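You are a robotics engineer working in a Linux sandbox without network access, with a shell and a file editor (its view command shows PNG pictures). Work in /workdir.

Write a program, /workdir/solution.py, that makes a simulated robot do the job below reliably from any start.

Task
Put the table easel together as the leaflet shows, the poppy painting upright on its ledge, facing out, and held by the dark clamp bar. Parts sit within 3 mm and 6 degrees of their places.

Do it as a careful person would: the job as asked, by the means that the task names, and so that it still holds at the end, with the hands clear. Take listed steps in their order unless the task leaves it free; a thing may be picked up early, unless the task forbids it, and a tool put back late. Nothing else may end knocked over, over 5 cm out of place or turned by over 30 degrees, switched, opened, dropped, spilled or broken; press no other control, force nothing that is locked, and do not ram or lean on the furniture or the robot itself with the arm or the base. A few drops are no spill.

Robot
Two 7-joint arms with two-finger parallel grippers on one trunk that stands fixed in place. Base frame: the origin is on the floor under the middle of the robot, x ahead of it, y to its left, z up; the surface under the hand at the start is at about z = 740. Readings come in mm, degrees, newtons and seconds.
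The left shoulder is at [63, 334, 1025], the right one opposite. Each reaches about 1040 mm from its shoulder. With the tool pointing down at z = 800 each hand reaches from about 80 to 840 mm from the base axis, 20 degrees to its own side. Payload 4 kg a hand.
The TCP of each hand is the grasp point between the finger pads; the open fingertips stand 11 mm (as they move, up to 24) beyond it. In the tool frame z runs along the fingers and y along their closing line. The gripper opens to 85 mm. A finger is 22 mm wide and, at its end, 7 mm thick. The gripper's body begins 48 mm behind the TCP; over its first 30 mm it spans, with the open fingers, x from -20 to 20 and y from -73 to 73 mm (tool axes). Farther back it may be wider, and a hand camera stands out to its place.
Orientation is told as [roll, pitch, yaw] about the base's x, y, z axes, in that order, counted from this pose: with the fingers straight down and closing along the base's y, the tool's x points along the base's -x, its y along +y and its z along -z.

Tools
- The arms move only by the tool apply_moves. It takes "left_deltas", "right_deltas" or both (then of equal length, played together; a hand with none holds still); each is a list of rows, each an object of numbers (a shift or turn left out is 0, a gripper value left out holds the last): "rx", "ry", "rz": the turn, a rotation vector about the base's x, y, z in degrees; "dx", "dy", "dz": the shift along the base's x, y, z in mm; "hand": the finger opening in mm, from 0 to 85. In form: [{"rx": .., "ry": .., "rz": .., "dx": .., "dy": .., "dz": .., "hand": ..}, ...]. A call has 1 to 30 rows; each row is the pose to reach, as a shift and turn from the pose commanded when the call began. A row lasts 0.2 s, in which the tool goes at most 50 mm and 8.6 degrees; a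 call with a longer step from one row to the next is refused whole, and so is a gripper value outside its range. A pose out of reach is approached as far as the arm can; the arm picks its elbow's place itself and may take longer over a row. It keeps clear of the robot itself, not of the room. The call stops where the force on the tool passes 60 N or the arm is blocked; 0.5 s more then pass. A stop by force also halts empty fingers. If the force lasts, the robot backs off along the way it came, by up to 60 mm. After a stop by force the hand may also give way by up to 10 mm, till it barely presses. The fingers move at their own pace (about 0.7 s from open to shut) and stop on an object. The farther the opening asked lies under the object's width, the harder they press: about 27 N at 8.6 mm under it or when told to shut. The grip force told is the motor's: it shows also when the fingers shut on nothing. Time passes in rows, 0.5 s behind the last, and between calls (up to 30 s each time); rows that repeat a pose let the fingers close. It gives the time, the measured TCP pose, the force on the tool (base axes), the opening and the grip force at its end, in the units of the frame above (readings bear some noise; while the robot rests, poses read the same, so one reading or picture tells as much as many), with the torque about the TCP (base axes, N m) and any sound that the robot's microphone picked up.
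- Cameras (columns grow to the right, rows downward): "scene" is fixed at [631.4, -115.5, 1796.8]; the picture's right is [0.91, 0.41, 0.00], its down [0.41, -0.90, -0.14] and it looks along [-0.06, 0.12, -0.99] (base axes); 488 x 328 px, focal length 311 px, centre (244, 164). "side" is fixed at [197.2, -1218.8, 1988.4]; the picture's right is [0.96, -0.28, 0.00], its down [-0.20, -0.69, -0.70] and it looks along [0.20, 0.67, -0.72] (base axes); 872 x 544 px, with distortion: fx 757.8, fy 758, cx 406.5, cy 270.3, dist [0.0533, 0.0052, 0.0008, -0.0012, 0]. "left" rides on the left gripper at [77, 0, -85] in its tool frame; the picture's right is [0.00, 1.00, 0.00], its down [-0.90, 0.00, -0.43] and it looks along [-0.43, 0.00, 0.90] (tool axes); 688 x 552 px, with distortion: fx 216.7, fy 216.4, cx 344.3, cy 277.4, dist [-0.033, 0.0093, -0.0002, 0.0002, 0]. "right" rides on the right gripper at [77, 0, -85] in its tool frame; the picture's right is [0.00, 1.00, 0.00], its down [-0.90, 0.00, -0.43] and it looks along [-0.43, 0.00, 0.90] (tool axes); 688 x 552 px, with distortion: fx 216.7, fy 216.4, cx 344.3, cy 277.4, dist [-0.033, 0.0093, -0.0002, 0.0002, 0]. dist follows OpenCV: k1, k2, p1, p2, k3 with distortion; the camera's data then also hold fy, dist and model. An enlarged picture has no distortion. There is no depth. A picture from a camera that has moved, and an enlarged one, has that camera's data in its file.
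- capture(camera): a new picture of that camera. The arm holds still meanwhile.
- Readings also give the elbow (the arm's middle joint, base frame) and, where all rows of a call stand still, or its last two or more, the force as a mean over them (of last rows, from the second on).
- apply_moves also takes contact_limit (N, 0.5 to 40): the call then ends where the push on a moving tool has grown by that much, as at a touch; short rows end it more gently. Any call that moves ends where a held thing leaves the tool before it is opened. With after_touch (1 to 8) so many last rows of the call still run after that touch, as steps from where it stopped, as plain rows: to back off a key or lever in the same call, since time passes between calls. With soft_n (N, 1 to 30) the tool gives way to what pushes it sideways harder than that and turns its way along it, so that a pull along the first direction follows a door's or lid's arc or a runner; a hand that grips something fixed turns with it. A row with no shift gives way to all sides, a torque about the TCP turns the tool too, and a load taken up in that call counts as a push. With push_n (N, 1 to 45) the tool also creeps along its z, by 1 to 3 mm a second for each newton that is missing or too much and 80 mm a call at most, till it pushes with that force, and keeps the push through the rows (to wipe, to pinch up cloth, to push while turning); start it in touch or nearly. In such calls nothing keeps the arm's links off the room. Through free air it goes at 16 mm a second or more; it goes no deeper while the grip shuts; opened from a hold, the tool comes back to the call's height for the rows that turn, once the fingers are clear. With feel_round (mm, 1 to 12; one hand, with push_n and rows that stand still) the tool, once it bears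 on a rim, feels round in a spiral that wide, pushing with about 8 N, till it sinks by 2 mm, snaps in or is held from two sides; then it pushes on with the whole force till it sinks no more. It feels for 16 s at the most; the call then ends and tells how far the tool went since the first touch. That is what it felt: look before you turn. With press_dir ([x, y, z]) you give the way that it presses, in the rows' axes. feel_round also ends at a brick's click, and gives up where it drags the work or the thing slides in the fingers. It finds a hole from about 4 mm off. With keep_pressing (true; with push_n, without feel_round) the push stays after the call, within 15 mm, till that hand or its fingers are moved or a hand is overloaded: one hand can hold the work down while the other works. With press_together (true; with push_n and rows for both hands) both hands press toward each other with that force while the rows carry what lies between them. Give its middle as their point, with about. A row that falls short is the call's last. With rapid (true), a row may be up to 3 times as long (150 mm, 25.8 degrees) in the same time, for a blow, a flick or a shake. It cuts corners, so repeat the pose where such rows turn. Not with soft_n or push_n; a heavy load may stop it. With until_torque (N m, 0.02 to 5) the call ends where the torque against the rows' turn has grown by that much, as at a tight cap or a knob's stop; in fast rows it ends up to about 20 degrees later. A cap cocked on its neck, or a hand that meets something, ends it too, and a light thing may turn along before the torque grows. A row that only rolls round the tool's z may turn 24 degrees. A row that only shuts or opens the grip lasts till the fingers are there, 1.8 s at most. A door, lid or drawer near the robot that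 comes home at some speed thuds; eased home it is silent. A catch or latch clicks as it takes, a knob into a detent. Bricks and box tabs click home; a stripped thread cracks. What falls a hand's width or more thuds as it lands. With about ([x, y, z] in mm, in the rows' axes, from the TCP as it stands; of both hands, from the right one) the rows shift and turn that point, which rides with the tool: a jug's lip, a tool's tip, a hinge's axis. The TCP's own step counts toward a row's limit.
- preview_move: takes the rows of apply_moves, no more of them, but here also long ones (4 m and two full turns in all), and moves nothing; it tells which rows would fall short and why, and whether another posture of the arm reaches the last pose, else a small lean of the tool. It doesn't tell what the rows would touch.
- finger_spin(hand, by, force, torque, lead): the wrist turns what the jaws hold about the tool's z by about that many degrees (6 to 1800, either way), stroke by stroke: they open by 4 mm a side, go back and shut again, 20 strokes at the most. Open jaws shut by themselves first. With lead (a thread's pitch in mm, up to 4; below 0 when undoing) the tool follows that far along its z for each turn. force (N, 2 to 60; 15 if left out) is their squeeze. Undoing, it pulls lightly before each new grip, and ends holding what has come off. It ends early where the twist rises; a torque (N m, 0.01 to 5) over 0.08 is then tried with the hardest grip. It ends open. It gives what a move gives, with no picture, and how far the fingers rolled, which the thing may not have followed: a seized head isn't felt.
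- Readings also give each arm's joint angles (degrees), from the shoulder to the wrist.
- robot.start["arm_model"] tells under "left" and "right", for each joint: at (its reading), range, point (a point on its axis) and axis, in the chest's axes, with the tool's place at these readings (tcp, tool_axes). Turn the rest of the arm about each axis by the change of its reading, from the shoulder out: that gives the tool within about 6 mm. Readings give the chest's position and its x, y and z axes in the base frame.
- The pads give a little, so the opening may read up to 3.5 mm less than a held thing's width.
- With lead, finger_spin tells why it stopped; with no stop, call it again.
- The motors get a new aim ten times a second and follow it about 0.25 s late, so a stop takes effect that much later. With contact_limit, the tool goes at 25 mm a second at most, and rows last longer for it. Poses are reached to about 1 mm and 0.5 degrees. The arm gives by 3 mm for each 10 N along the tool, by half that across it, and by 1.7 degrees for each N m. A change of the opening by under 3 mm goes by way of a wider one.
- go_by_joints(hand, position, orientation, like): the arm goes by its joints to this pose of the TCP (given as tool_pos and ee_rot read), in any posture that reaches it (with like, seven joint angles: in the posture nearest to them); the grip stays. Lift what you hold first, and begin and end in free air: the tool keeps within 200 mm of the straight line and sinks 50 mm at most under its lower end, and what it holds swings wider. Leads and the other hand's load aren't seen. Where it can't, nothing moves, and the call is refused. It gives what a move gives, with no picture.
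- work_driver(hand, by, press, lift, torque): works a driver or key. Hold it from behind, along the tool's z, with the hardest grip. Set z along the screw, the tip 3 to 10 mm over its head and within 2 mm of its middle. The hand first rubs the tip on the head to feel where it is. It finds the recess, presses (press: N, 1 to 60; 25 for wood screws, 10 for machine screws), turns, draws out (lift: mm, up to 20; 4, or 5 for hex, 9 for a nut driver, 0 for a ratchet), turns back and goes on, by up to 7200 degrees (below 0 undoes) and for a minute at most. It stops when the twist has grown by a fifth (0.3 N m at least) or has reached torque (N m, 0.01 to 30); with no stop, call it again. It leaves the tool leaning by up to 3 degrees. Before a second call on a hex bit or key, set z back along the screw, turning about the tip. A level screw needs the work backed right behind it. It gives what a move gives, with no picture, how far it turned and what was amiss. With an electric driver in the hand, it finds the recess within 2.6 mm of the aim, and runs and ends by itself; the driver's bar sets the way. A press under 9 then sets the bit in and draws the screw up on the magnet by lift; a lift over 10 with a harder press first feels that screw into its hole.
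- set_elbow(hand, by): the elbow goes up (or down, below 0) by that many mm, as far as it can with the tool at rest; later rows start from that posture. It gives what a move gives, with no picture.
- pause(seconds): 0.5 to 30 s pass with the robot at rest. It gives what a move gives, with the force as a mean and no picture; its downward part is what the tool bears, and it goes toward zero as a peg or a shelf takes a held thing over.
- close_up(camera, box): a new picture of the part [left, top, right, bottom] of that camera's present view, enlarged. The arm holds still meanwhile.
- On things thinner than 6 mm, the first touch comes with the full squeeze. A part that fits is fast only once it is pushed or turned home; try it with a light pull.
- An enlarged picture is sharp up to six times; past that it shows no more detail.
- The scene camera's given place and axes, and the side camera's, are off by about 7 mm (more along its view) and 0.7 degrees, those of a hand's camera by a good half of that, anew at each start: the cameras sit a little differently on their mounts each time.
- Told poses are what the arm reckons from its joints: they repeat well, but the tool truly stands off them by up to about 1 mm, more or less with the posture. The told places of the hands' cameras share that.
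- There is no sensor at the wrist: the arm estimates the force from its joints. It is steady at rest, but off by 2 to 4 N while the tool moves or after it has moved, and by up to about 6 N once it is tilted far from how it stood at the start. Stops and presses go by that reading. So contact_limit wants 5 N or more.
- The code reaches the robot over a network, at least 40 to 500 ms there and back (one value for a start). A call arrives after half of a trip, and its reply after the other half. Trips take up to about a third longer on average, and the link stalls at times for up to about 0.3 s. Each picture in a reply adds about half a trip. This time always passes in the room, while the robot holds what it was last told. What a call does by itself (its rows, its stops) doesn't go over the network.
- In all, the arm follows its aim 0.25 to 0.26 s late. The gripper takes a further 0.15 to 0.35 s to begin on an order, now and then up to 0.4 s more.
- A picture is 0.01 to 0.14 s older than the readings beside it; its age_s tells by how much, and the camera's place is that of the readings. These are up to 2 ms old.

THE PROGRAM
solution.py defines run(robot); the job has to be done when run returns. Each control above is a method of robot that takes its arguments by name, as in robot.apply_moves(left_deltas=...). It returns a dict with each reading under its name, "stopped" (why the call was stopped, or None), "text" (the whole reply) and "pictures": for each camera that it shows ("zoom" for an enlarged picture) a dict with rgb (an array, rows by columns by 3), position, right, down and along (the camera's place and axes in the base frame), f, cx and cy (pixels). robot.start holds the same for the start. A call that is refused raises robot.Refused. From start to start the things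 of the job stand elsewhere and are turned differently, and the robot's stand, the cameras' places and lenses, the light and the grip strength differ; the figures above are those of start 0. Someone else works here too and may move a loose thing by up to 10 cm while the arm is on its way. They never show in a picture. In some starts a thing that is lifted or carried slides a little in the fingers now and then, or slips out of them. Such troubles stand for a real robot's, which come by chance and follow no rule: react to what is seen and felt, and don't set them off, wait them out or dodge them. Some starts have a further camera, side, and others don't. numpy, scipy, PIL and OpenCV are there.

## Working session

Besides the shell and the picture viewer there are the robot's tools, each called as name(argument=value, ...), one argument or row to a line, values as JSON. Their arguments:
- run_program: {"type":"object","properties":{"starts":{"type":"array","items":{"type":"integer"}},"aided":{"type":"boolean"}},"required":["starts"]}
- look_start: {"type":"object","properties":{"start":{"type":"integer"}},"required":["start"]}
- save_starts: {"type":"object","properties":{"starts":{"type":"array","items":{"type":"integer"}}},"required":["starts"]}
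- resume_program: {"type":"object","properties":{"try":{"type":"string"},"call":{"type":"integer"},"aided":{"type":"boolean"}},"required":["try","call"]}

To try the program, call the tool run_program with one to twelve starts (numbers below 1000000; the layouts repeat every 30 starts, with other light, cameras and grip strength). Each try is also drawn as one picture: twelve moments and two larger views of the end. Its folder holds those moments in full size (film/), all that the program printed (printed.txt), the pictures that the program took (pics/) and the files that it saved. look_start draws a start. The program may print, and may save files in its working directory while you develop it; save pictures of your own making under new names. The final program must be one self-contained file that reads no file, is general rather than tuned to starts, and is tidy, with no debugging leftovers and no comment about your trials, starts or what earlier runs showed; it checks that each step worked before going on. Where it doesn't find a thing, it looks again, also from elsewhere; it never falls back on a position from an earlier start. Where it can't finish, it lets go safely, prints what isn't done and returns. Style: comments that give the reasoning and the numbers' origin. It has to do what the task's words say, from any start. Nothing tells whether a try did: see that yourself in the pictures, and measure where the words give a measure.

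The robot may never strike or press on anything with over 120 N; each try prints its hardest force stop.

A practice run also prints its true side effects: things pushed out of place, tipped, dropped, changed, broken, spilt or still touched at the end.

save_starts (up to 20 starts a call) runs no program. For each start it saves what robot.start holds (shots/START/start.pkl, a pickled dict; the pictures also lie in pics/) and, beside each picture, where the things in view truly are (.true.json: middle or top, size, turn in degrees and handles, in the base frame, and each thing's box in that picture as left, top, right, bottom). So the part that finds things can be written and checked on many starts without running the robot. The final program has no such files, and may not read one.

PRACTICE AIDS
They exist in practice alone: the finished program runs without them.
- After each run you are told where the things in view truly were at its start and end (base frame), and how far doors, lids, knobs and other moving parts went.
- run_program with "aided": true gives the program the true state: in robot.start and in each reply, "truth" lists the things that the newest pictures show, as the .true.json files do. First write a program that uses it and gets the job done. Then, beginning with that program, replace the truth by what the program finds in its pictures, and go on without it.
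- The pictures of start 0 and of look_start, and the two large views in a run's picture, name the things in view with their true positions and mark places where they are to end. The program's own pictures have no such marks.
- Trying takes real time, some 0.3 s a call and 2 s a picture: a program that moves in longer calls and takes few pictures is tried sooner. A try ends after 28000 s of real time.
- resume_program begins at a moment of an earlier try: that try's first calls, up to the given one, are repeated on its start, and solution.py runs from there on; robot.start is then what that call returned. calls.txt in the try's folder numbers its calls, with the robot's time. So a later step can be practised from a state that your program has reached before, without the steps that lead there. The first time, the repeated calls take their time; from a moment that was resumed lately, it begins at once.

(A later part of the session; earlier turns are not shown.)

run_program(
  starts=[0],
  aided=true,
)

```text
start 0: the program ran to its end; ended at 13 s after 8 calls; force stops 0; side effects: none; picture: runs/003_start0/film.png
truly, at the start (base frame, mm): easel post middle [470.0, 219.0, 763.0], turned 89.0 degrees; easel peg middle [465.0, 16.0, 755.0], turned -164.0 degrees; easel post middle [470.0, -289.0, 763.0], turned 91.0 degrees; easel peg middle [465.0, -86.0, 755.0], turned -164.0 degrees; easel ledge middle [542.0, 220.0, 770.0], turned -90.0 degrees; poppy painting middle [615.0, -275.0, 808.0], turned -90.0 degrees; dark clamp bar middle [674.0, 299.0, 762.0], turned 18.0 degrees; easel top rail middle [530.0, -285.0, 763.0], turned -90.0 degrees; easel base middle [575.0, -35.0, 767.0], turned -90.0 degrees; table easel drawing board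 middle [570.0, -35.0, 751.0], turned -90.0 degrees; table easel leaflet middle [890.0, -113.0, 873.0], turned -78.0 degrees
truly, at the end (base frame, mm): easel post middle [470.0, 219.0, 763.0], turned 89.0 degrees; easel peg middle [465.0, 16.0, 755.0], turned -164.0 degrees; easel post middle [470.0, -289.0, 763.0], turned 91.0 degrees; easel peg middle [465.0, -86.0, 755.0], turned -164.0 degrees; easel ledge middle [542.0, 220.0, 770.0], turned -90.0 degrees; poppy painting middle [615.0, -275.0, 808.0], turned -90.0 degrees; dark clamp bar middle [674.0, 299.0, 762.0], turned 18.0 degrees; easel top rail middle [530.0, -285.0, 763.0], turned -90.0 degrees; table easel leaflet middle [890.0, -113.0, 873.0], turned -78.0 degrees; easel base middle [575.0, -35.0, 767.0], turned -90.0 degrees; table easel drawing board middle [570.0, -35.0, 751.0], turned -90.0 degrees
rque: [0.34, 0.02, 0.07]
right_opening: 85.0
right_gripper_force: 0.1
right_joint angles: [7.4, 55.4, -47.6, 26.1, 41.7, 95.9, 165.2]
right_elbow: [401.9, -293.3, 1267.8]
chest position: [0.2, 0.1, 1024.7]
chest axes: [[1.0, 0.0, 0.0], [0.0, 1.0, 0.0], [0.0, 0.0, 1.0]]
taken
clock: 11.1
left_tool_pos: [512.9, 361.5, 1089.5]
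left_ee_rot: [0.1, -0.2, 0.1]
left_contact_force: [-0.3, -0.4, -0.4]
left_wrist_torque: [-0.03, -0.01, -0.07]
left_opening: 85.0
left_gripper_force: 0.0
left_joint angles: [36.0, 28.7, 68.3, 76.4, -26.5, 91.7, -151.5]
left_elbow: [232.9, 215.9, 1391.0]
right_tool_pos: [779.9, -140.2, 1079.6]
right_ee_rot: [0.2, -69.8, 12.0]
right_contact_force: [3.1, -3.1, -2.4]
right_wrist_torque: [0.18, -0.38, 0.47]
right_opening: 85.0
right_gripper_force: 0.1
right_joint angles: [29.2, 31.0, 19.1, 99.9, 8.5, -19.6, 162.7]
right_elbow: [253.1, -228.0, 1385.1]
chest position: [0.2, 0.1, 1024.7]
chest axes: [[1.0, 0.0, 0.0], [0.0, 1.0, 0.0], [0.0, 0.0, 1.0]]
1.67 times; it has an f, cx and cy of its own
{'position': array([ 675.1, -161.8, 1037. ]), 'right': array([-0.2105,  0.9776,  0.0013]), 'down': array([-0.0898, -0.0207,  0.9958]), 'along': array([0.9735, 0.2096, 0.0922]), 'f': 362.2, 'cx': 344.7, 'cy': 407.3, 'age_s': 0.049, 'rgb': (548, 688, 3)}
clock: 12.8
left_tool_pos: [512.9, 361.5, 1089.5]
left_ee_rot: [0.1, -0.2, 0.1]
left_contact_force: [-0.5, -0.9, -0.3]
left_wrist_torque: [0.04, 0.02, -0.09]
left_opening: 85.0
left_gripper_force: 0.1
left_joint angles: [36.0, 28.7, 68.3, 76.4, -26.5, 91.7, -151.5]
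left_elbow: [232.9, 215.9, 1391.0]
right_tool_pos: [780.0, -139.9, 1090.0]
right_ee_rot: [0.2, -69.8, 12.0]
right_contact_force: [4.2, -3.1, -1.5]
right_wrist_torque: [0.12, -0.01, 0.29]
right_opening: 85.0
right_gripper_force: 0.0
right_joint angles: [29.1, 30.0, 18.9, 99.1, 9.1, -17.9, 162.4]
right_elbow: [247.9, -232.0, 1387.9]
right joints allow a turn about the tool's z of: [360.0, -170.0]
chest position: [0.2, 0.1, 1024.7]
chest axes: [[1.0, 0.0, 0.0], [0.0, 1.0, 0.0], [0.0, 0.0, 1.0]] dict_keys(['stopped', 'text', 'clock', 'left_tool_pos', 'left_ee_rot', 'left_contact_force', 'left_wrist_torque', 'left_opening', 'left_gripper_force', 'left_joint angles', 'left_elbow', 'right_tool_pos', 'right_ee_rot', 'right_contact_force', 'right_wrist_torque', 'right_opening', 'right_gripper_force', 'right_joint angles', 'right_elbow', "right joints allow a turn about the tool's z of", 'chest position', 'chest axes', 'truth', 'pictures']) dict_keys([])
```

```bash
cd /workdir; ls -R runs/003_start0; cat runs/003_start0/calls.txt; head -30 runs/003_start0/printed.txt
```

```text
runs/003_start0:
calls.txt
film
film.png
pics
printed.txt
solution.py

runs/003_start0/film:
00_0s.png
01_0s.png
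02_0s.png
03_11s.png
04_11s.png
05_11s.png
06_11s.png
07_11s.png
08_11s.png
09_13s.png
10_13s.png
11_13s.png

runs/003_start0/pics:
000_left.json
000_left.png
000_right.json
000_right.png
000_scene.json
000_scene.png
000_side.json
000_side.png
001_zoom.json
001_zoom.png
002_zoom.json
002_zoom.png
004_right.json
004_right.png
007_right.json
007_right.png
008_zoom.json
008_zoom.png
1 0.2 s close_up
2 0.6 s close_up
3 4.0 s go_by_joints
4 4.2 s capture
5 11.1 s go_by_joints
6 11.3 s capture
7 11.7 s close_up
8 12.8 s apply_moves
2.32 times; it has an f, cx and cy of its own
{'position': array([  197.2, -1218.8,  1988.4]), 'right': array([ 0.9586, -0.2847,  0.    ]), 'down': array([-0.2047, -0.6892, -0.6951]), 'along': array([ 0.1979,  0.6663, -0.7189]), 'f': 1761.6, 'cx': 34.5, 'cy': 394.7, 'age_s': 0.107, 'rgb': (545, 872, 3)}
clock: 4.0
left_tool_pos: [512.9, 361.5, 1089.4]
left_ee_rot: [0.1, -0.2, 0.1]
left_contact_force: [-0.3, -0.1, 0.0]
left_wrist_torque: [-0.03, -0.08, -0.02]
left_opening: 85.0
left_gripper_force: 0.0
left_joint angles: [36.0, 28.7, 68.3, 76.4, -26.5, 91.7, -151.5]
left_elbow: [232.9, 215.9, 1391.0]
right_tool_pos: [719.8, -140.2, 1050.0]
right_ee_rot: [0.0, -9.9, 11.8]
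right_contact_force: [1.3, -2.3, 0.3]
right_wrist_torque: [0.34, 0.02, 0.07]
right_opening: 85.0
right_gripper_force: 0.1
right_joint angles: [7.4, 55.4, -47.6, 26.1, 41.7, 95.9, 165.2]
right_elbow: [401.9, -293.3, 1267.8]
chest position: [0.2, 0.1, 1024.7]
chest axes: [[1.0, 0.0, 0.0], [0.0, 1.0, 0.0], [0.0, 0.0, 1.0]]
taken
clock: 11.1
left_tool_pos: [512.9, 361.5, 1089.5]
left_ee_rot: [0.1, -0.2, 0.1]
left_contact_force: [-0.3, -0.4, -0.4]
left_wrist_torque: [-0.03, -0.01, -0.07]
left_opening: 85.0
left_gripper_force: 0.0
left_joint angles: [36.0, 28.7, 68.3, 76.4, -26.5, 91.7, -151.5]
```

View /workdir/runs/003_start0/film.png

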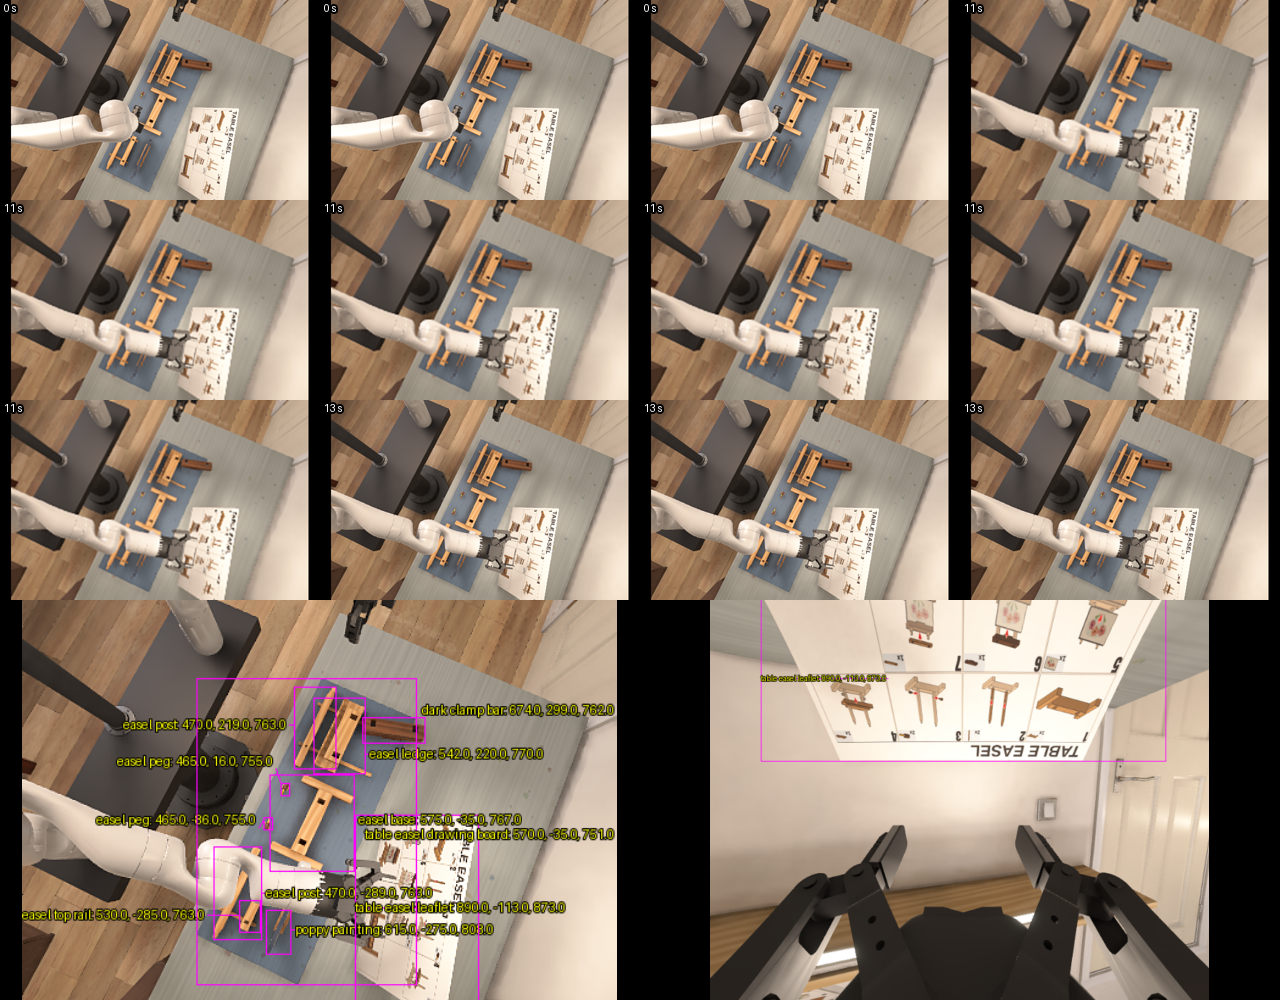

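```bash
cd /workdir; cat > solution.py <<'E'
import numpy as np
def run(robot):
    r=robot.go_by_joints(hand='right',position=[790,-135,1010],orientation=[0,-40,12])
    r=robot.capture(camera='right')
    for box in ([130,0,560,345],[150,170,370,345],[330,170,550,345],[170,70,370,230],[330,70,530,230],[170,0,370,160],[330,0,530,160]):
        r=robot.close_up(camera='right',box=box)
    print(r['truth'])
E
```

```text
(no output)
```

run_program(
  starts=[0],
  aided=true,
)

```text
start 0: the program ran to its end; ended at 6 s after 9 calls; force stops 0; side effects: none; picture: runs/004_start0/film.png
truly, at the start (base frame, mm): easel post middle [470.0, 219.0, 763.0], turned 89.0 degrees; easel peg middle [465.0, 16.0, 755.0], turned -164.0 degrees; easel post middle [470.0, -289.0, 763.0], turned 91.0 degrees; easel peg middle [465.0, -86.0, 755.0], turned -164.0 degrees; easel ledge middle [542.0, 220.0, 770.0], turned -90.0 degrees; poppy painting middle [615.0, -275.0, 808.0], turned -90.0 degrees; dark clamp bar middle [674.0, 299.0, 762.0], turned 18.0 degrees; easel top rail middle [530.0, -285.0, 763.0], turned -90.0 degrees; easel base middle [575.0, -35.0, 767.0], turned -90.0 degrees; table easel drawing board middle [570.0, -35.0, 751.0], turned -90.0 degrees; table easel leaflet middle [890.0, -113.0, 873.0], turned -78.0 degrees
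truly, at the end (base frame, mm): easel post middle [470.0, 219.0, 763.0], turned 89.0 degrees; easel peg middle [465.0, 16.0, 755.0], turned -164.0 degrees; easel post middle [470.0, -289.0, 763.0], turned 91.0 degrees; easel peg middle [465.0, -86.0, 755.0], turned -164.0 degrees; easel ledge middle [542.0, 220.0, 770.0], turned -90.0 degrees; poppy painting middle [615.0, -275.0, 808.0], turned -90.0 degrees; dark clamp bar middle [674.0, 299.0, 762.0], turned 18.0 degrees; easel top rail middle [530.0, -285.0, 763.0], turned -90.0 degrees; table easel leaflet middle [890.0, -113.0, 873.0], turned -78.0 degrees; easel base middle [575.0, -35.0, 767.0], turned -90.0 degrees; table easel drawing board middle [570.0, -35.0, 751.0], turned -90.0 degrees
[{'name': 'easel post', 'centre': [470.0, 219.0, 763.0], 'size': [14.0, 20.0, 258.0], 'yaw': 89.0, 'tilt': 90, 'foot_top_z': [756.0, 770.0]}, {'name': 'easel peg', 'centre': [465.0, 16.0, 755.0], 'size': [14.0, 14.0, 36.0], 'yaw': -164.0, 'tilt': 90, 'foot_top_z': [748.0, 762.0]}, {'name': 'easel post', 'centre': [470.0, -289.0, 763.0], 'size': [14.0, 20.0, 258.0], 'yaw': 91.0, 'tilt': 90, 'foot_top_z': [756.0, 770.0]}, {'name': 'easel peg', 'centre': [465.0, -86.0, 755.0], 'size': [14.0, 14.0, 36.0], 'yaw': -164.0, 'tilt': 90, 'foot_top_z': [748.0, 762.0]}, {'name': 'easel ledge', 'centre': [542.0, 220.0, 770.0], 'size': [210.0, 63.0, 28.0], 'yaw': -90.0, 'tilt': 0, 'foot_top_z': [756.0, 784.0]}, {'name': 'poppy painting', 'centre': [615.0, -275.0, 808.0], 'size': [180.0, 10.0, 120.0], 'yaw': -90.0, 'tilt': 0, 'foot_top_z': [748.0, 868.0]}, {'name': 'dark clamp bar', 'centre': [674.0, 299.0, 762.0], 'size': [170.0, 44.0, 29.0], 'yaw': 18.0, 'tilt': 10, 'foot_top_z': [740.0, 785.0]}, {'name': 'easel top rail', 'centre':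 [530.0, -285.0, 763.0], 'size': [160.0, 24.0, 14.0], 'yaw': -90.0, 'tilt': 0, 'foot_top_z': [756.0, 770.0]}, {'name': 'table easel leaflet', 'centre': [890.0, -113.0, 873.0], 'size': [420.0, 193.0, 265.0], 'yaw': -78.0, 'tilt': 0, 'foot_top_z': [740.0, 1005.0]}, {'name': 'easel base', 'centre': [575.0, -35.0, 767.0], 'size': [224.0, 150.0, 38.0], 'yaw': -90.0, 'tilt': 0, 'foot_top_z': [748.0, 786.0]}, {'name': 'table easel drawing board', 'centre': [570.0, -35.0, 751.0], 'size': [800.0, 300.0, 22.0], 'yaw': -90.0, 'tilt': 0, 'foot_top_z': [740.0, 762.0]}]
```

```bash
cd /workdir; ls runs/004_start0/pics; mkdir -p tools v; cat > tools/mont.py <<'E'
import sys
from PIL import Image
# mont.py out cols rot files...
out,cols,rot=sys.argv[1],int(sys.argv[2]),int(sys.argv[3])
ims=[Image.open(f).convert('RGB').rotate(rot) for f in sys.argv[4:]]
w=max(i.width for i in ims);h=max(i.height for i in ims)
rows=(len(ims)+cols-1)//cols
M=Image.new('RGB',(w*cols,h*rows))
for k,i in enumerate(ims): M.paste(i,((k%cols)*w,(k//cols)*h))
M.save(out)
E
cd runs/004_start0/pics; python3 ../../../tools/mont.py /workdir/v/a.png 1 180 003_zoom.png;  python3 ../../../tools/mont.py /workdir/v/b.png 2 180 005_zoom.png 004_zoom.png 007_zoom.png 006_zoom.png 009_zoom.png 008_zoom.png
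```

```text
000_left.json
000_left.png
000_right.json
000_right.png
000_scene.json
000_scene.png
000_side.json
000_side.png
002_right.json
002_right.png
003_zoom.json
003_zoom.png
004_zoom.json
004_zoom.png
005_zoom.json
005_zoom.png
006_zoom.json
006_zoom.png
007_zoom.json
007_zoom.png
008_zoom.json
008_zoom.png
010_zoom.json
010_zoom.pngTraceback (most recent call last):
  File "/workdir/runs/004_start0/pics/../../../tools/mont.py", line 5, in <module>
    ims=[Image.open(f).convert('RGB').rotate(rot) for f in sys.argv[4:]]
         ~~~~~~~~~~^^^
    fp = builtins.open(filename, "rb")
FileNotFoundError: [Errno 2] No such file or directory: '009_zoom.png'
```

View /workdir/v/a.png

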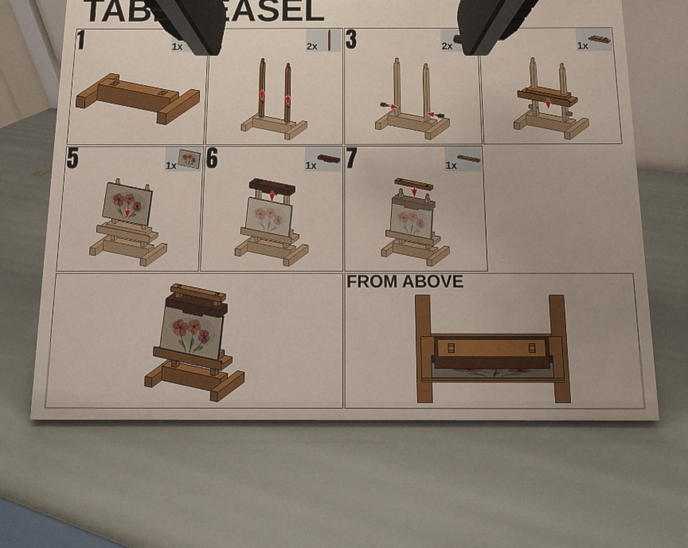

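View /workdir/v/b.png

```text
The path /workdir/v/b.png does not exist. Please provide a valid path.
```

```bash
cd /workdir; cat runs/004_start0/pics/003_zoom.json; cat > solution.py <<'E'
import numpy as np
def run(robot):
    r=robot.go_by_joints(hand='right',position=[790,-135,1010],orientation=[0,-40,12])
    r=robot.close_up(camera='right',box=[130,0,560,345])
    z=r['pictures']['zoom']
    for (u,v) in ((137,90),(277,90),(412,90),(552,90),(130,210),(272,210),(415,210),(195,340),(492,345)):
        x=(u-z['cx'])/z['f'];y=(v-z['cy'])/z['f']
        r2=x*x+y*y;k=1-.033*r2+.0093*r2*r2
        cu=344.3+216.7*x*k;cv=277.4+216.4*y*k
        robot.close_up(camera='right',box=[int(cu-55),int(cv-44),int(cu+55),int(cv+44)])
E
```

```text
{"position": [678.3, -158.1, 1025.4], "right": [-0.2096, 0.9778, 0.0016], "down": [0.4051, 0.0854, 0.9103], "along": [0.8899, 0.1915, -0.414], "f": 333.9, "cx": 343.0, "cy": 440.6, "age_s": 0.046}
```

run_program(
  starts=[0],
  aided=true,
)

```text
start 0: the program ran to its end; ended at 7 s after 11 calls; force stops 0; side effects: none; picture: runs/005_start0/film.png
truly, at the start (base frame, mm): easel post middle [470.0, 219.0, 763.0], turned 89.0 degrees; easel peg middle [465.0, 16.0, 755.0], turned -164.0 degrees; easel post middle [470.0, -289.0, 763.0], turned 91.0 degrees; easel peg middle [465.0, -86.0, 755.0], turned -164.0 degrees; easel ledge middle [542.0, 220.0, 770.0], turned -90.0 degrees; poppy painting middle [615.0, -275.0, 808.0], turned -90.0 degrees; dark clamp bar middle [674.0, 299.0, 762.0], turned 18.0 degrees; easel top rail middle [530.0, -285.0, 763.0], turned -90.0 degrees; easel base middle [575.0, -35.0, 767.0], turned -90.0 degrees; table easel drawing board middle [570.0, -35.0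, 751.0], turned -90.0 degrees; table easel leaflet middle [890.0, -113.0, 873.0], turned -78.0 degrees
truly, at the end (base frame, mm): easel post middle [470.0, 219.0, 763.0], turned 89.0 degrees; easel peg middle [465.0, 16.0, 755.0], turned -164.0 degrees; easel post middle [470.0, -289.0, 763.0], turned 91.0 degrees; easel peg middle [465.0, -86.0, 755.0], turned -164.0 degrees; easel ledge middle [542.0, 220.0, 770.0], turned -90.0 degrees; poppy painting middle [615.0, -275.0, 808.0], turned -90.0 degrees; dark clamp bar middle [674.0, 299.0, 762.0], turned 18.0 degrees; easel top rail middle [530.0, -285.0, 763.0], turned -90.0 degrees; table easel leaflet middle [890.0, -113.0, 873.0], turned -78.0 degrees; easel base middle [575.0, -35.0, 767.0], turned -90.0 degrees; table easel drawing board middle [570.0, -35.0, 751.0], turned -90.0 degrees
```

```bash
cd /workdir/runs/005_start0/pics; F=($(ls *zoom.png)); echo ${F[@]}; python3 /workdir/tools/mont.py /workdir/v/a.png 2 180 ${F[@]:1:4};  python3 /workdir/tools/mont.py /workdir/v/b.png 2 180 ${F[@]:5:4}; python3 /workdir/tools/mont.py /workdir/v/c.png 1 180 ${F[@]:9:1}
```

```text
002_zoom.png 003_zoom.png 004_zoom.png 005_zoom.png 006_zoom.png 007_zoom.png 008_zoom.png 010_zoom.png 011_zoom.png 012_zoom.png
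```

View /workdir/v/a.png

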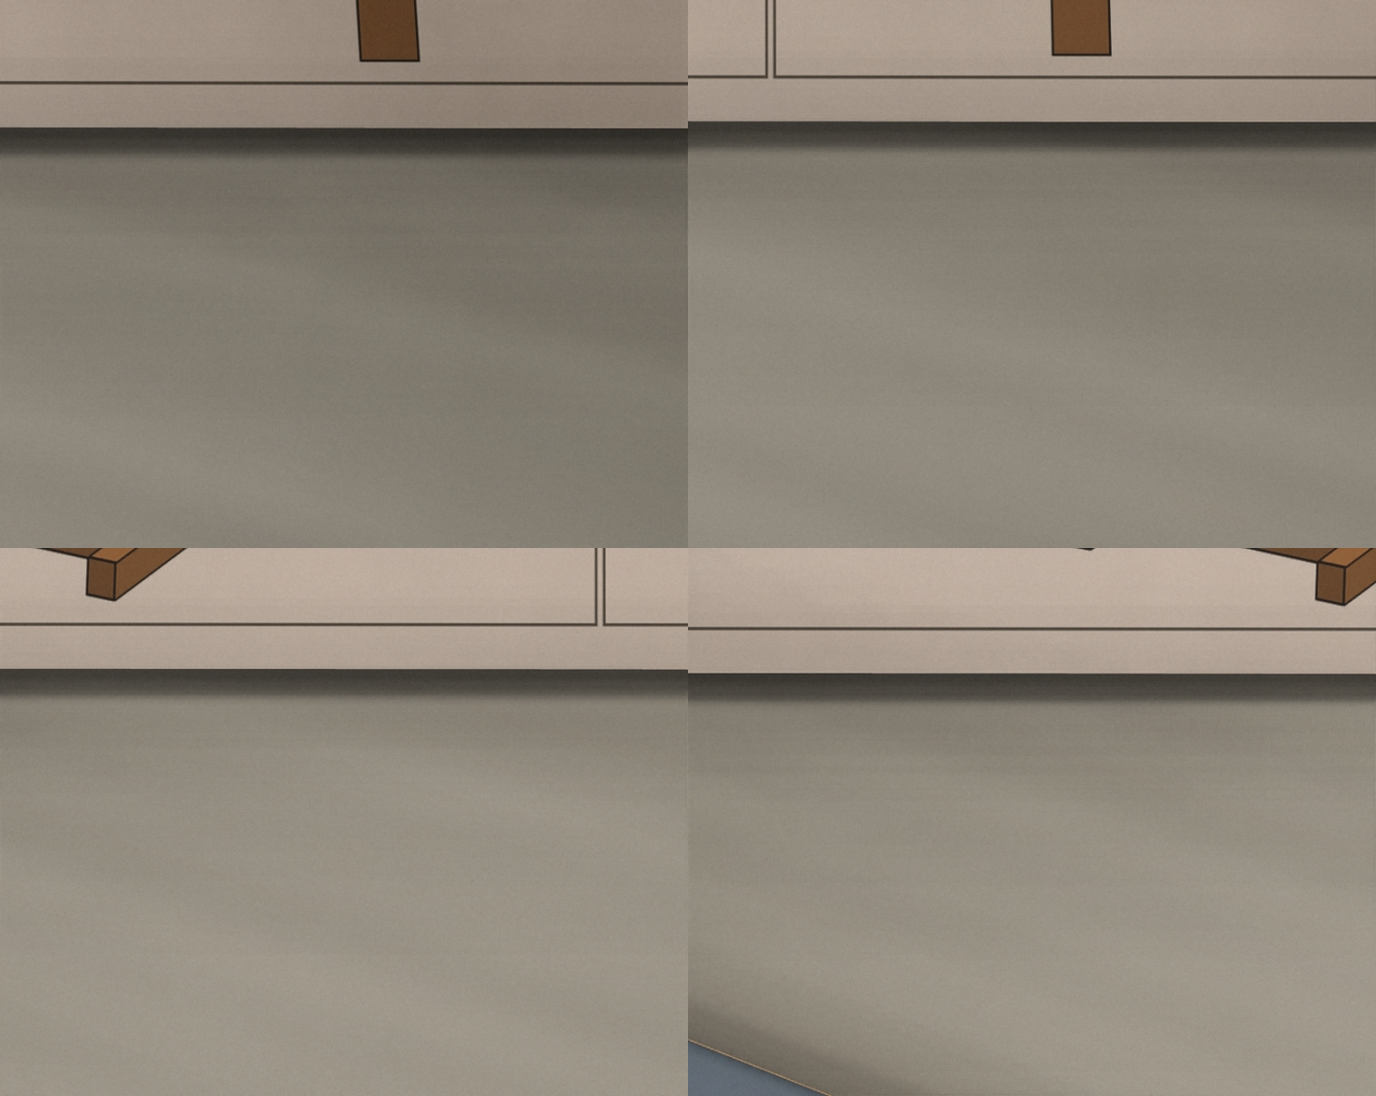

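View /workdir/v/b.png

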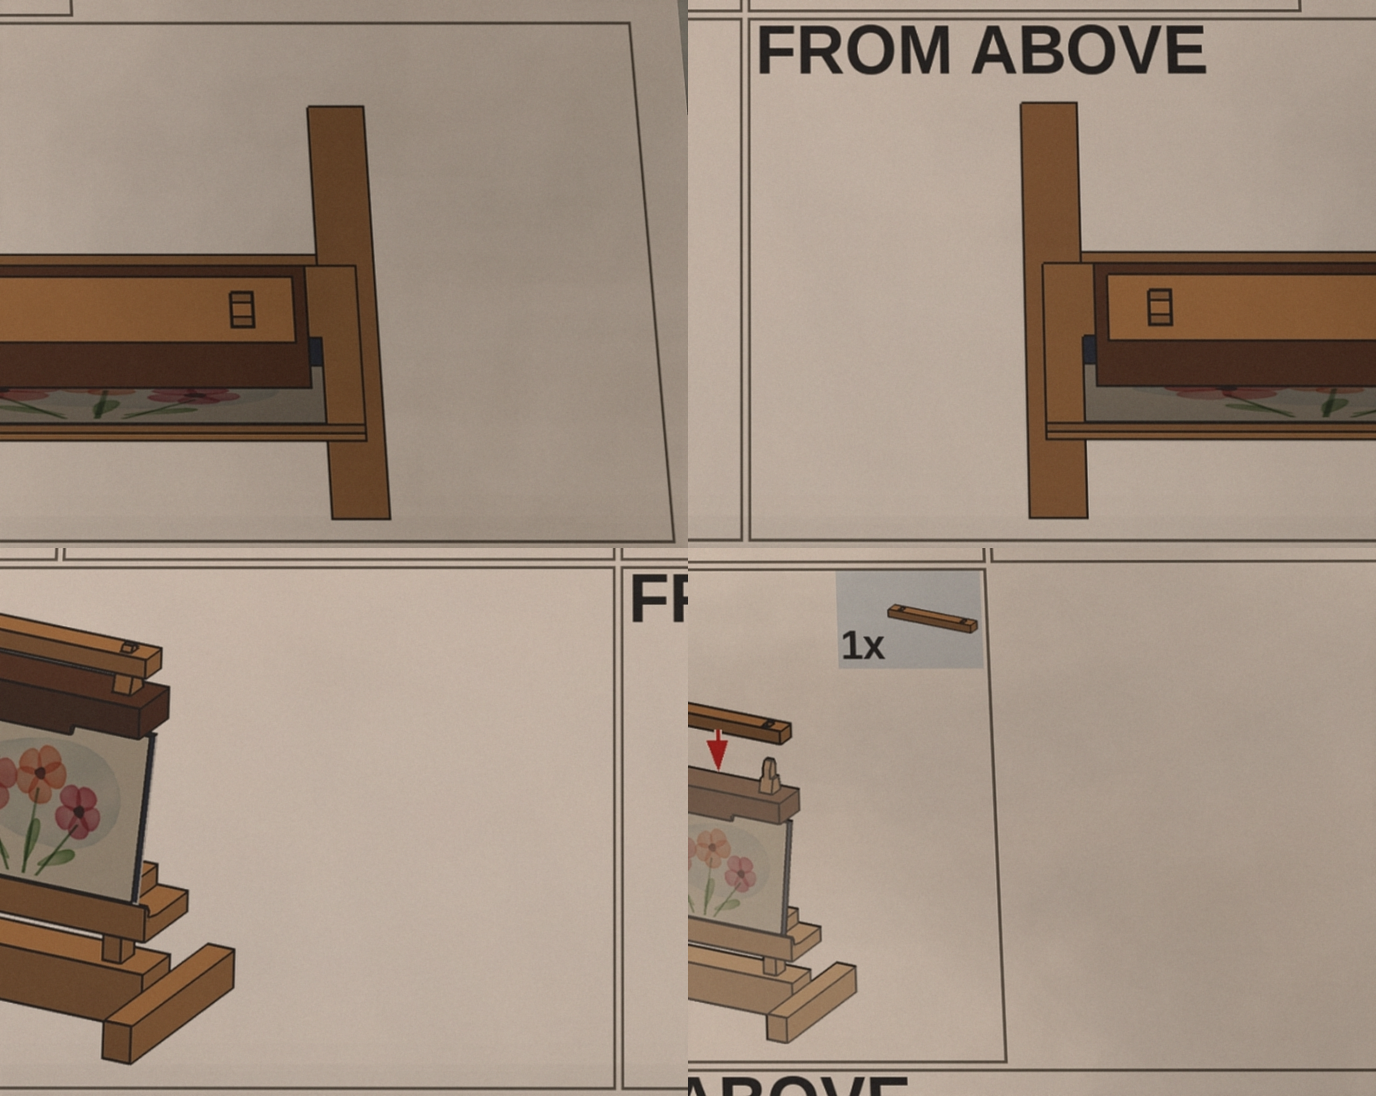

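View /workdir/v/c.png

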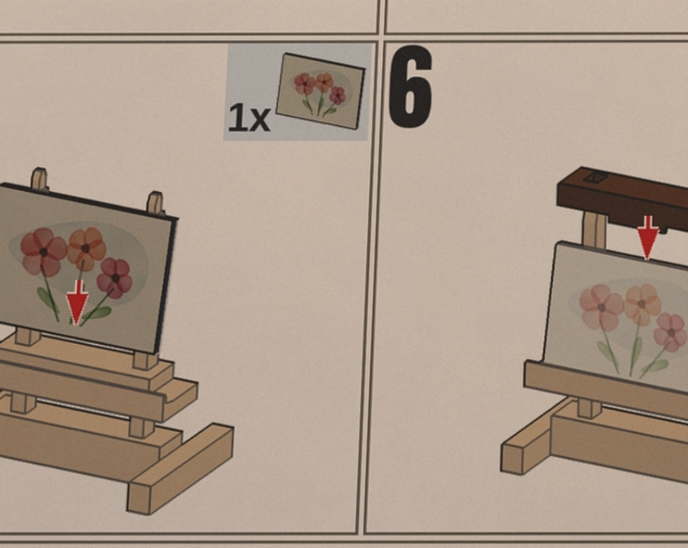

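```bash
cd /workdir; cat > solution.py <<'E'
import numpy as np
def run(robot):
    r=robot.go_by_joints(hand='right',position=[790,-135,1010],orientation=[0,-40,12])
    r=robot.close_up(camera='right',box=[130,0,560,345])
    z=r['pictures']['zoom']
    for (u,v) in ((137,90),(277,90),(412,90),(552,90),(130,210),(272,210),(415,210),(195,340),(492,345)):
        u=688-u;v=548-v
        x=(u-z['cx'])/z['f'];y=(v-z['cy'])/z['f']
        r2=x*x+y*y;k=1-.033*r2+.0093*r2*r2
        cu=344.3+216.7*x*k;cv=277.4+216.4*y*k
        robot.close_up(camera='right',box=[int(cu-55),int(cv-44),int(cu+55),int(cv+44)])
E
```

```text
(no output)
```

run_program(
  starts=[0],
  aided=true,
)

```text
start 0: the program ran to its end; ended at 7 s after 11 calls; force stops 0; side effects: none; picture: runs/006_start0/film.png
truly, at the start (base frame, mm): easel post middle [470.0, 219.0, 763.0], turned 89.0 degrees; easel peg middle [465.0, 16.0, 755.0], turned -164.0 degrees; easel post middle [470.0, -289.0, 763.0], turned 91.0 degrees; easel peg middle [465.0, -86.0, 755.0], turned -164.0 degrees; easel ledge middle [542.0, 220.0, 770.0], turned -90.0 degrees; poppy painting middle [615.0, -275.0, 808.0], turned -90.0 degrees; dark clamp bar middle [674.0, 299.0, 762.0], turned 18.0 degrees; easel top rail middle [530.0, -285.0, 763.0], turned -90.0 degrees; easel base middle [575.0, -35.0, 767.0], turned -90.0 degrees; table easel drawing board middle [570.0, -35.0, 751.0], turned -90.0 degrees; table easel leaflet middle [890.0, -113.0, 873.0], turned -78.0 degrees
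truly, at the end (base frame, mm): easel post middle [470.0, 219.0, 763.0], turned 89.0 degrees; easel peg middle [465.0, 16.0, 755.0], turned -164.0 degrees; easel post middle [470.0, -289.0, 763.0], turned 91.0 degrees; easel peg middle [465.0, -86.0, 755.0], turned -164.0 degrees; easel ledge middle [542.0, 220.0, 770.0], turned -90.0 degrees; poppy painting middle [615.0, -275.0, 808.0], turned -90.0 degrees; dark clamp bar middle [674.0, 299.0, 762.0], turned 18.0 degrees; easel top rail middle [530.0, -285.0, 763.0], turned -90.0 degrees; table easel leaflet middle [890.0, -113.0, 873.0], turned -78.0 degrees; easel base middle [575.0, -35.0, 767.0], turned -90.0 degrees; table easel drawing board middle [570.0, -35.0, 751.0], turned -90.0 degrees
```

```bash
cd /workdir/runs/006_start0/pics; F=($(ls *zoom.png)); echo ${F[@]}; python3 /workdir/tools/mont.py /workdir/v/a.png 2 180 ${F[@]:1:4};  python3 /workdir/tools/mont.py /workdir/v/b.png 2 180 ${F[@]:5:4}; python3 /workdir/tools/mont.py /workdir/v/c.png 1 180 ${F[@]:9:1}
```

```text
002_zoom.png 003_zoom.png 004_zoom.png 005_zoom.png 006_zoom.png 007_zoom.png 008_zoom.png 010_zoom.png 011_zoom.png 012_zoom.png
```

View /workdir/v/a.png

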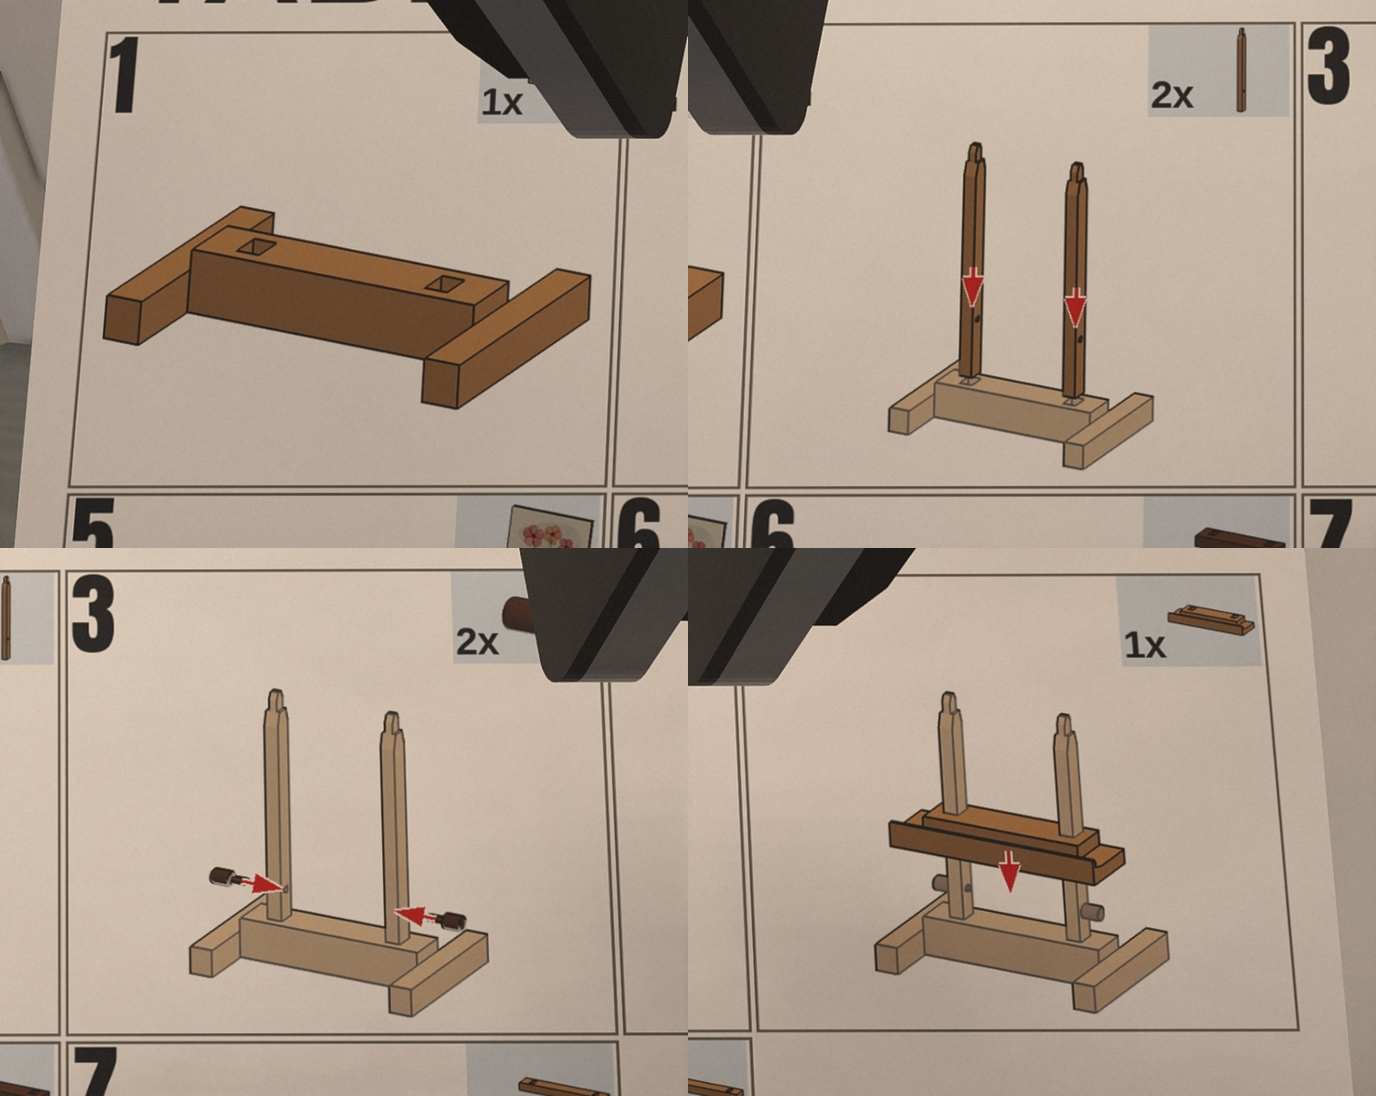

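View /workdir/v/b.png

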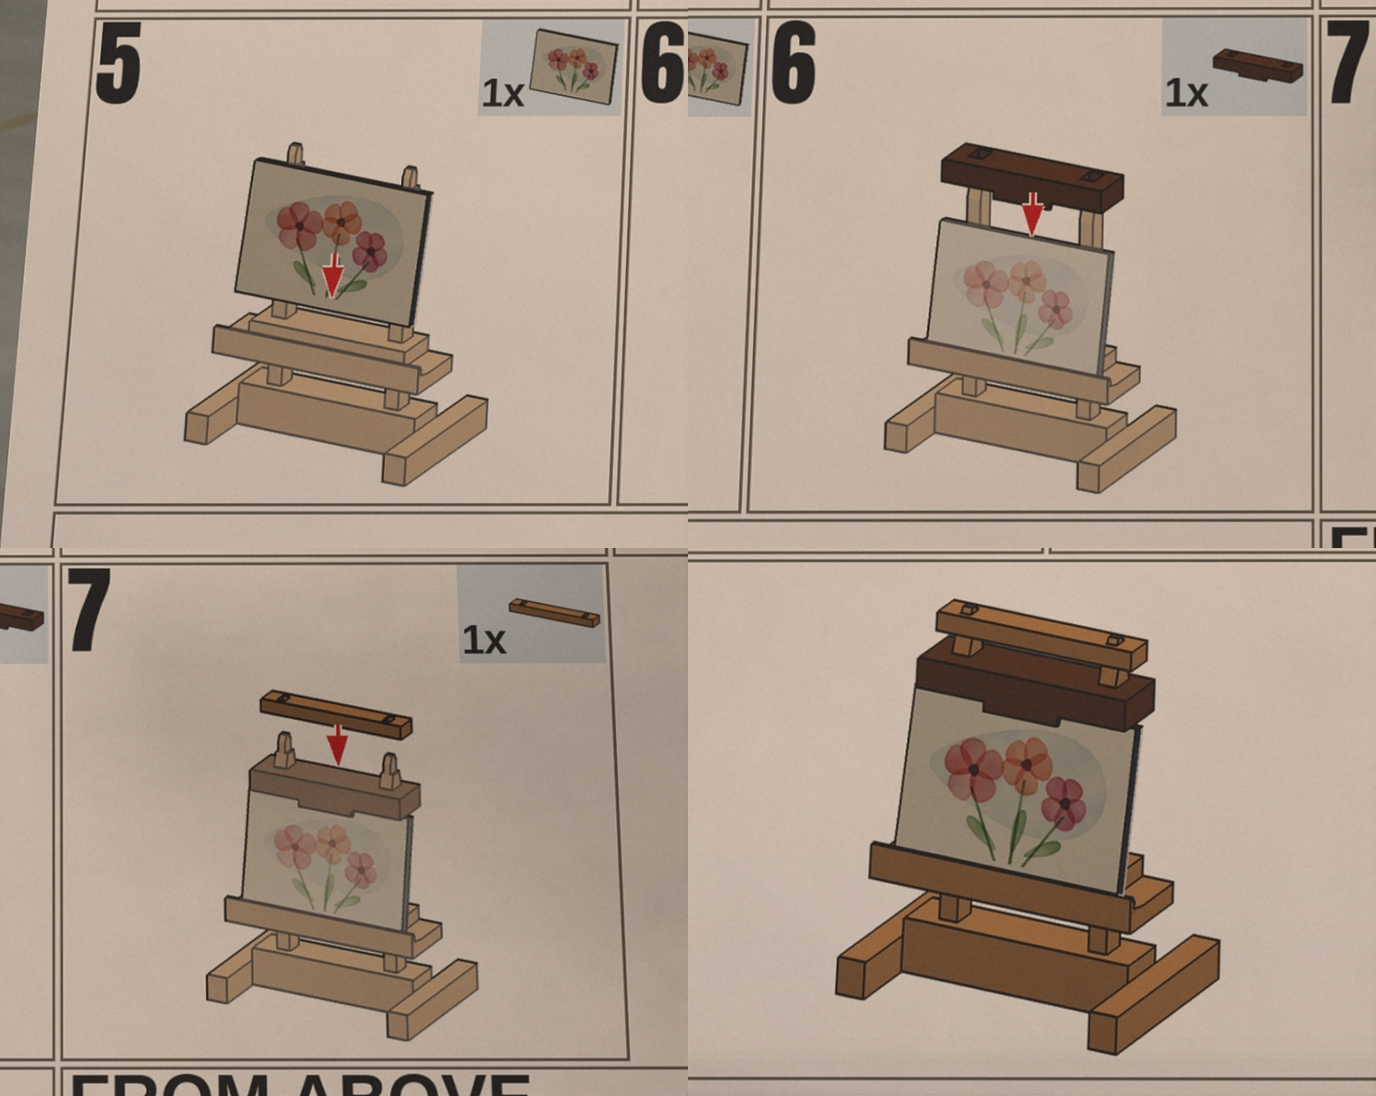

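```bash
cd /workdir; cat > /tmp/t.py <<'E'
import pickle,numpy as np
from scipy.spatial.transform import Rotation as Rot
np.set_printoptions(precision=3,suppress=True,linewidth=200)
R0=np.diag([-1.,1,-1])
for s in range(0,30,3):
    d=pickle.load(open(f'shots/{s}/start.pkl','rb'))
    for h in('left','right'):
        R=Rot.from_euler('xyz',d[h+'_ee_rot'],degrees=True).as_matrix()@R0
        p=d['pictures'][h]
        print(s,h,R.T@(p['position']-d[h+'_tool_pos']),R.T@p['along'],R.T@p['right'],p['f'],p.get('fy'),p['cx'],p['cy'],p.get('dist'),p.get('model'),p['rgb'].shape)
    p=d['pictures']['scene'];print('   scene',p['position'],p['along'],p['f'],p['rgb'].shape,p.get('dist'))
E
python3 /tmp/t.py; python3 tools/mont.py v/a.png 3 0 shots/{1,2,3,4,5,6}/pics/000_right.png; python3 tools/mont.py v/b.png 4 0 shots/{1,2,3,4,5,6,7,8,9,10,11,12}/pics/000_scene.png
```

```text
0 left [ 76.005   0.581 -84.465] [-0.431  0.001  0.902] [0.001 1.    0.   ] 216.7 216.4 344.3 277.4 [-0.033  0.009 -0.     0.     0.   ] radial (552, 688, 3)
0 right [ 78.      0.384 -84.899] [-0.431  0.001  0.902] [ 0.     1.    -0.001] 216.7 216.4 344.3 277.4 [-0.033  0.009 -0.     0.     0.   ] radial (552, 688, 3)
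   scene [ 631.4 -115.5 1796.8] [-0.056  0.125 -0.991] 311.0 (328, 488, 3) None
3 left [ 76.6  -0.7 -84.8] [-0.431 -0.001  0.902] [-0.001  1.     0.   ] 216.7 216.4 344.3 277.4 [-0.033  0.009 -0.     0.     0.   ] radial (552, 688, 3)
3 right [ 76.254   1.07  -84.937] [-0.431 -0.001  0.902] [-0.001  1.     0.001] 216.7 216.4 344.3 277.4 [-0.033  0.009 -0.     0.     0.   ] radial (552, 688, 3)
   scene [ 646.5 -227.6 1742.5] [-0.294  0.157 -0.943] 334.7 (328, 488, 3) None
6 left [ 75.2    -0.486 -81.999] [-0.431 -0.     0.903] [-0.002  1.    -0.   ] 216.7 216.4 344.3 277.4 [-0.033  0.009 -0.     0.     0.   ] radial (552, 688, 3)
6 right [ 76.352   1.    -85.033] [-0.431 -0.001  0.903] [-0.001  1.     0.   ] 216.7 216.4 344.3 277.4 [-0.033  0.009 -0.     0.     0.   ] radial (552, 688, 3)
   scene [ 122.1   49.5 1812.1] [ 0.199 -0.082 -0.977] 406.2 (328, 488, 3) None
9 left [ 76.248   0.795 -84.465] [-0.429  0.001  0.903] [-0.001  1.    -0.002] 216.7 216.4 344.3 277.4 [-0.033  0.009 -0.     0.     0.   ] radial (552, 688, 3)
9 right [ 78.   -0.4 -84.7] [-0.429  0.002  0.903] [-0.001  1.    -0.002] 216.7 216.4 344.3 277.4 [-0.033  0.009 -0.     0.     0.   ] radial (552, 688, 3)
   scene [ 618.9    9.7 1783.9] [-0.151  0.191 -0.97 ] 309.4 (328, 488, 3) None
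12 left [ 77.346   0.381 -83.865] [-0.431 -0.     0.902] [-0.001  1.    -0.   ] 216.7 216.4 344.3 277.4 [-0.033  0.009 -0.     0.     0.   ] radial (552, 688, 3)
12 right [ 76.3    -1.148 -84.698] [-0.43   0.001  0.903] [ 0.     1.    -0.001] 216.7 216.4 344.3 277.4 [-0.033  0.009 -0.     0.     0.   ] radial (552, 688, 3)
   scene [ 500.9  -78.9 1825.9] [-0.038  0.105 -0.994] 315.7 (328, 488, 3) None
15 left [ 76.1     0.133 -85.   ] [-0.43  -0.     0.903] [-0.002  1.    -0.001] 216.7 216.4 344.3 277.4 [-0.033  0.009 -0.     0.     0.   ] radial (552, 688, 3)
15 right [ 77.9   0.9 -84.6] [-0.431 -0.001  0.902] [-0.001  1.     0.   ] 216.7 216.4 344.3 277.4 [-0.033  0.009 -0.     0.     0.   ] radial (552, 688, 3)
   scene [  56.5   10.  1769.6] [ 0.297  0.01  -0.955] 450.6 (328, 488, 3) None
18 left [ 77.8     0.653 -84.301] [-0.429  0.001  0.903] [ 0.001  1.    -0.   ] 216.7 216.4 344.3 277.4 [-0.033  0.009 -0.     0.     0.   ] radial (552, 688, 3)
18 right [ 77.1    -1.466 -84.931] [-0.429  0.001  0.903] [ 0.001  1.    -0.001] 216.7 216.4 344.3 277.4 [-0.033  0.009 -0.     0.     0.   ] radial (552, 688, 3)
   scene [ 488.   214.9 1833.2] [-0.117 -0.136 -0.984] 322.0 (328, 488, 3) None
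21 left [ 76.601  -0.566 -84.2  ] [-0.43  -0.     0.903] [-0.001  1.    -0.   ] 216.7 216.4 344.3 277.4 [-0.033  0.009 -0.     0.     0.   ] radial (552, 688, 3)
21 right [ 77.      0.947 -84.498] [-0.43   0.     0.903] [ 0.001  1.    -0.   ] 216.7 216.4 344.3 277.4 [-0.033  0.009 -0.     0.     0.   ] radial (552, 688, 3)
   scene [ 109.5   75.3 1747.2] [ 0.33  -0.015 -0.944] 389.1 (328, 488, 3) None
24 left [ 77.1   0.9 -84.4] [-0.43   0.     0.903] [0. 1. 0.] 216.7 216.4 344.3 277.4 [-0.033  0.009 -0.     0.     0.   ] radial (552, 688, 3)
24 right [ 77.053  -0.9   -84.535] [-0.43   0.001  0.903] [ 0.001  1.    -0.001] 216.7 216.4 344.3 277.4 [-0.033  0.009 -0.     0.     0.   ] radial (552, 688, 3)
   scene [ 822.5 -189.2 2096.7] [-0.26   0.101 -0.96 ] 450.6 (328, 488, 3) None
27 left [ 77.6  -0.2 -84.6] [-0.429  0.001  0.903] [-0.     1.    -0.001] 216.7 216.4 344.3 277.4 [-0.033  0.009 -0.     0.     0.   ] radial (552, 688, 3)
27 right [ 75.305  -0.552 -84.764] [-0.429  0.     0.903] [0. 1. 0.] 216.7 216.4 344.3 277.4 [-0.033  0.009 -0.     0.     0.   ] radial (552, 688, 3)
   scene [ 586.5 -232.8 1797. ] [-0.107  0.202 -0.974] 306.2 (328, 488, 3) None
```

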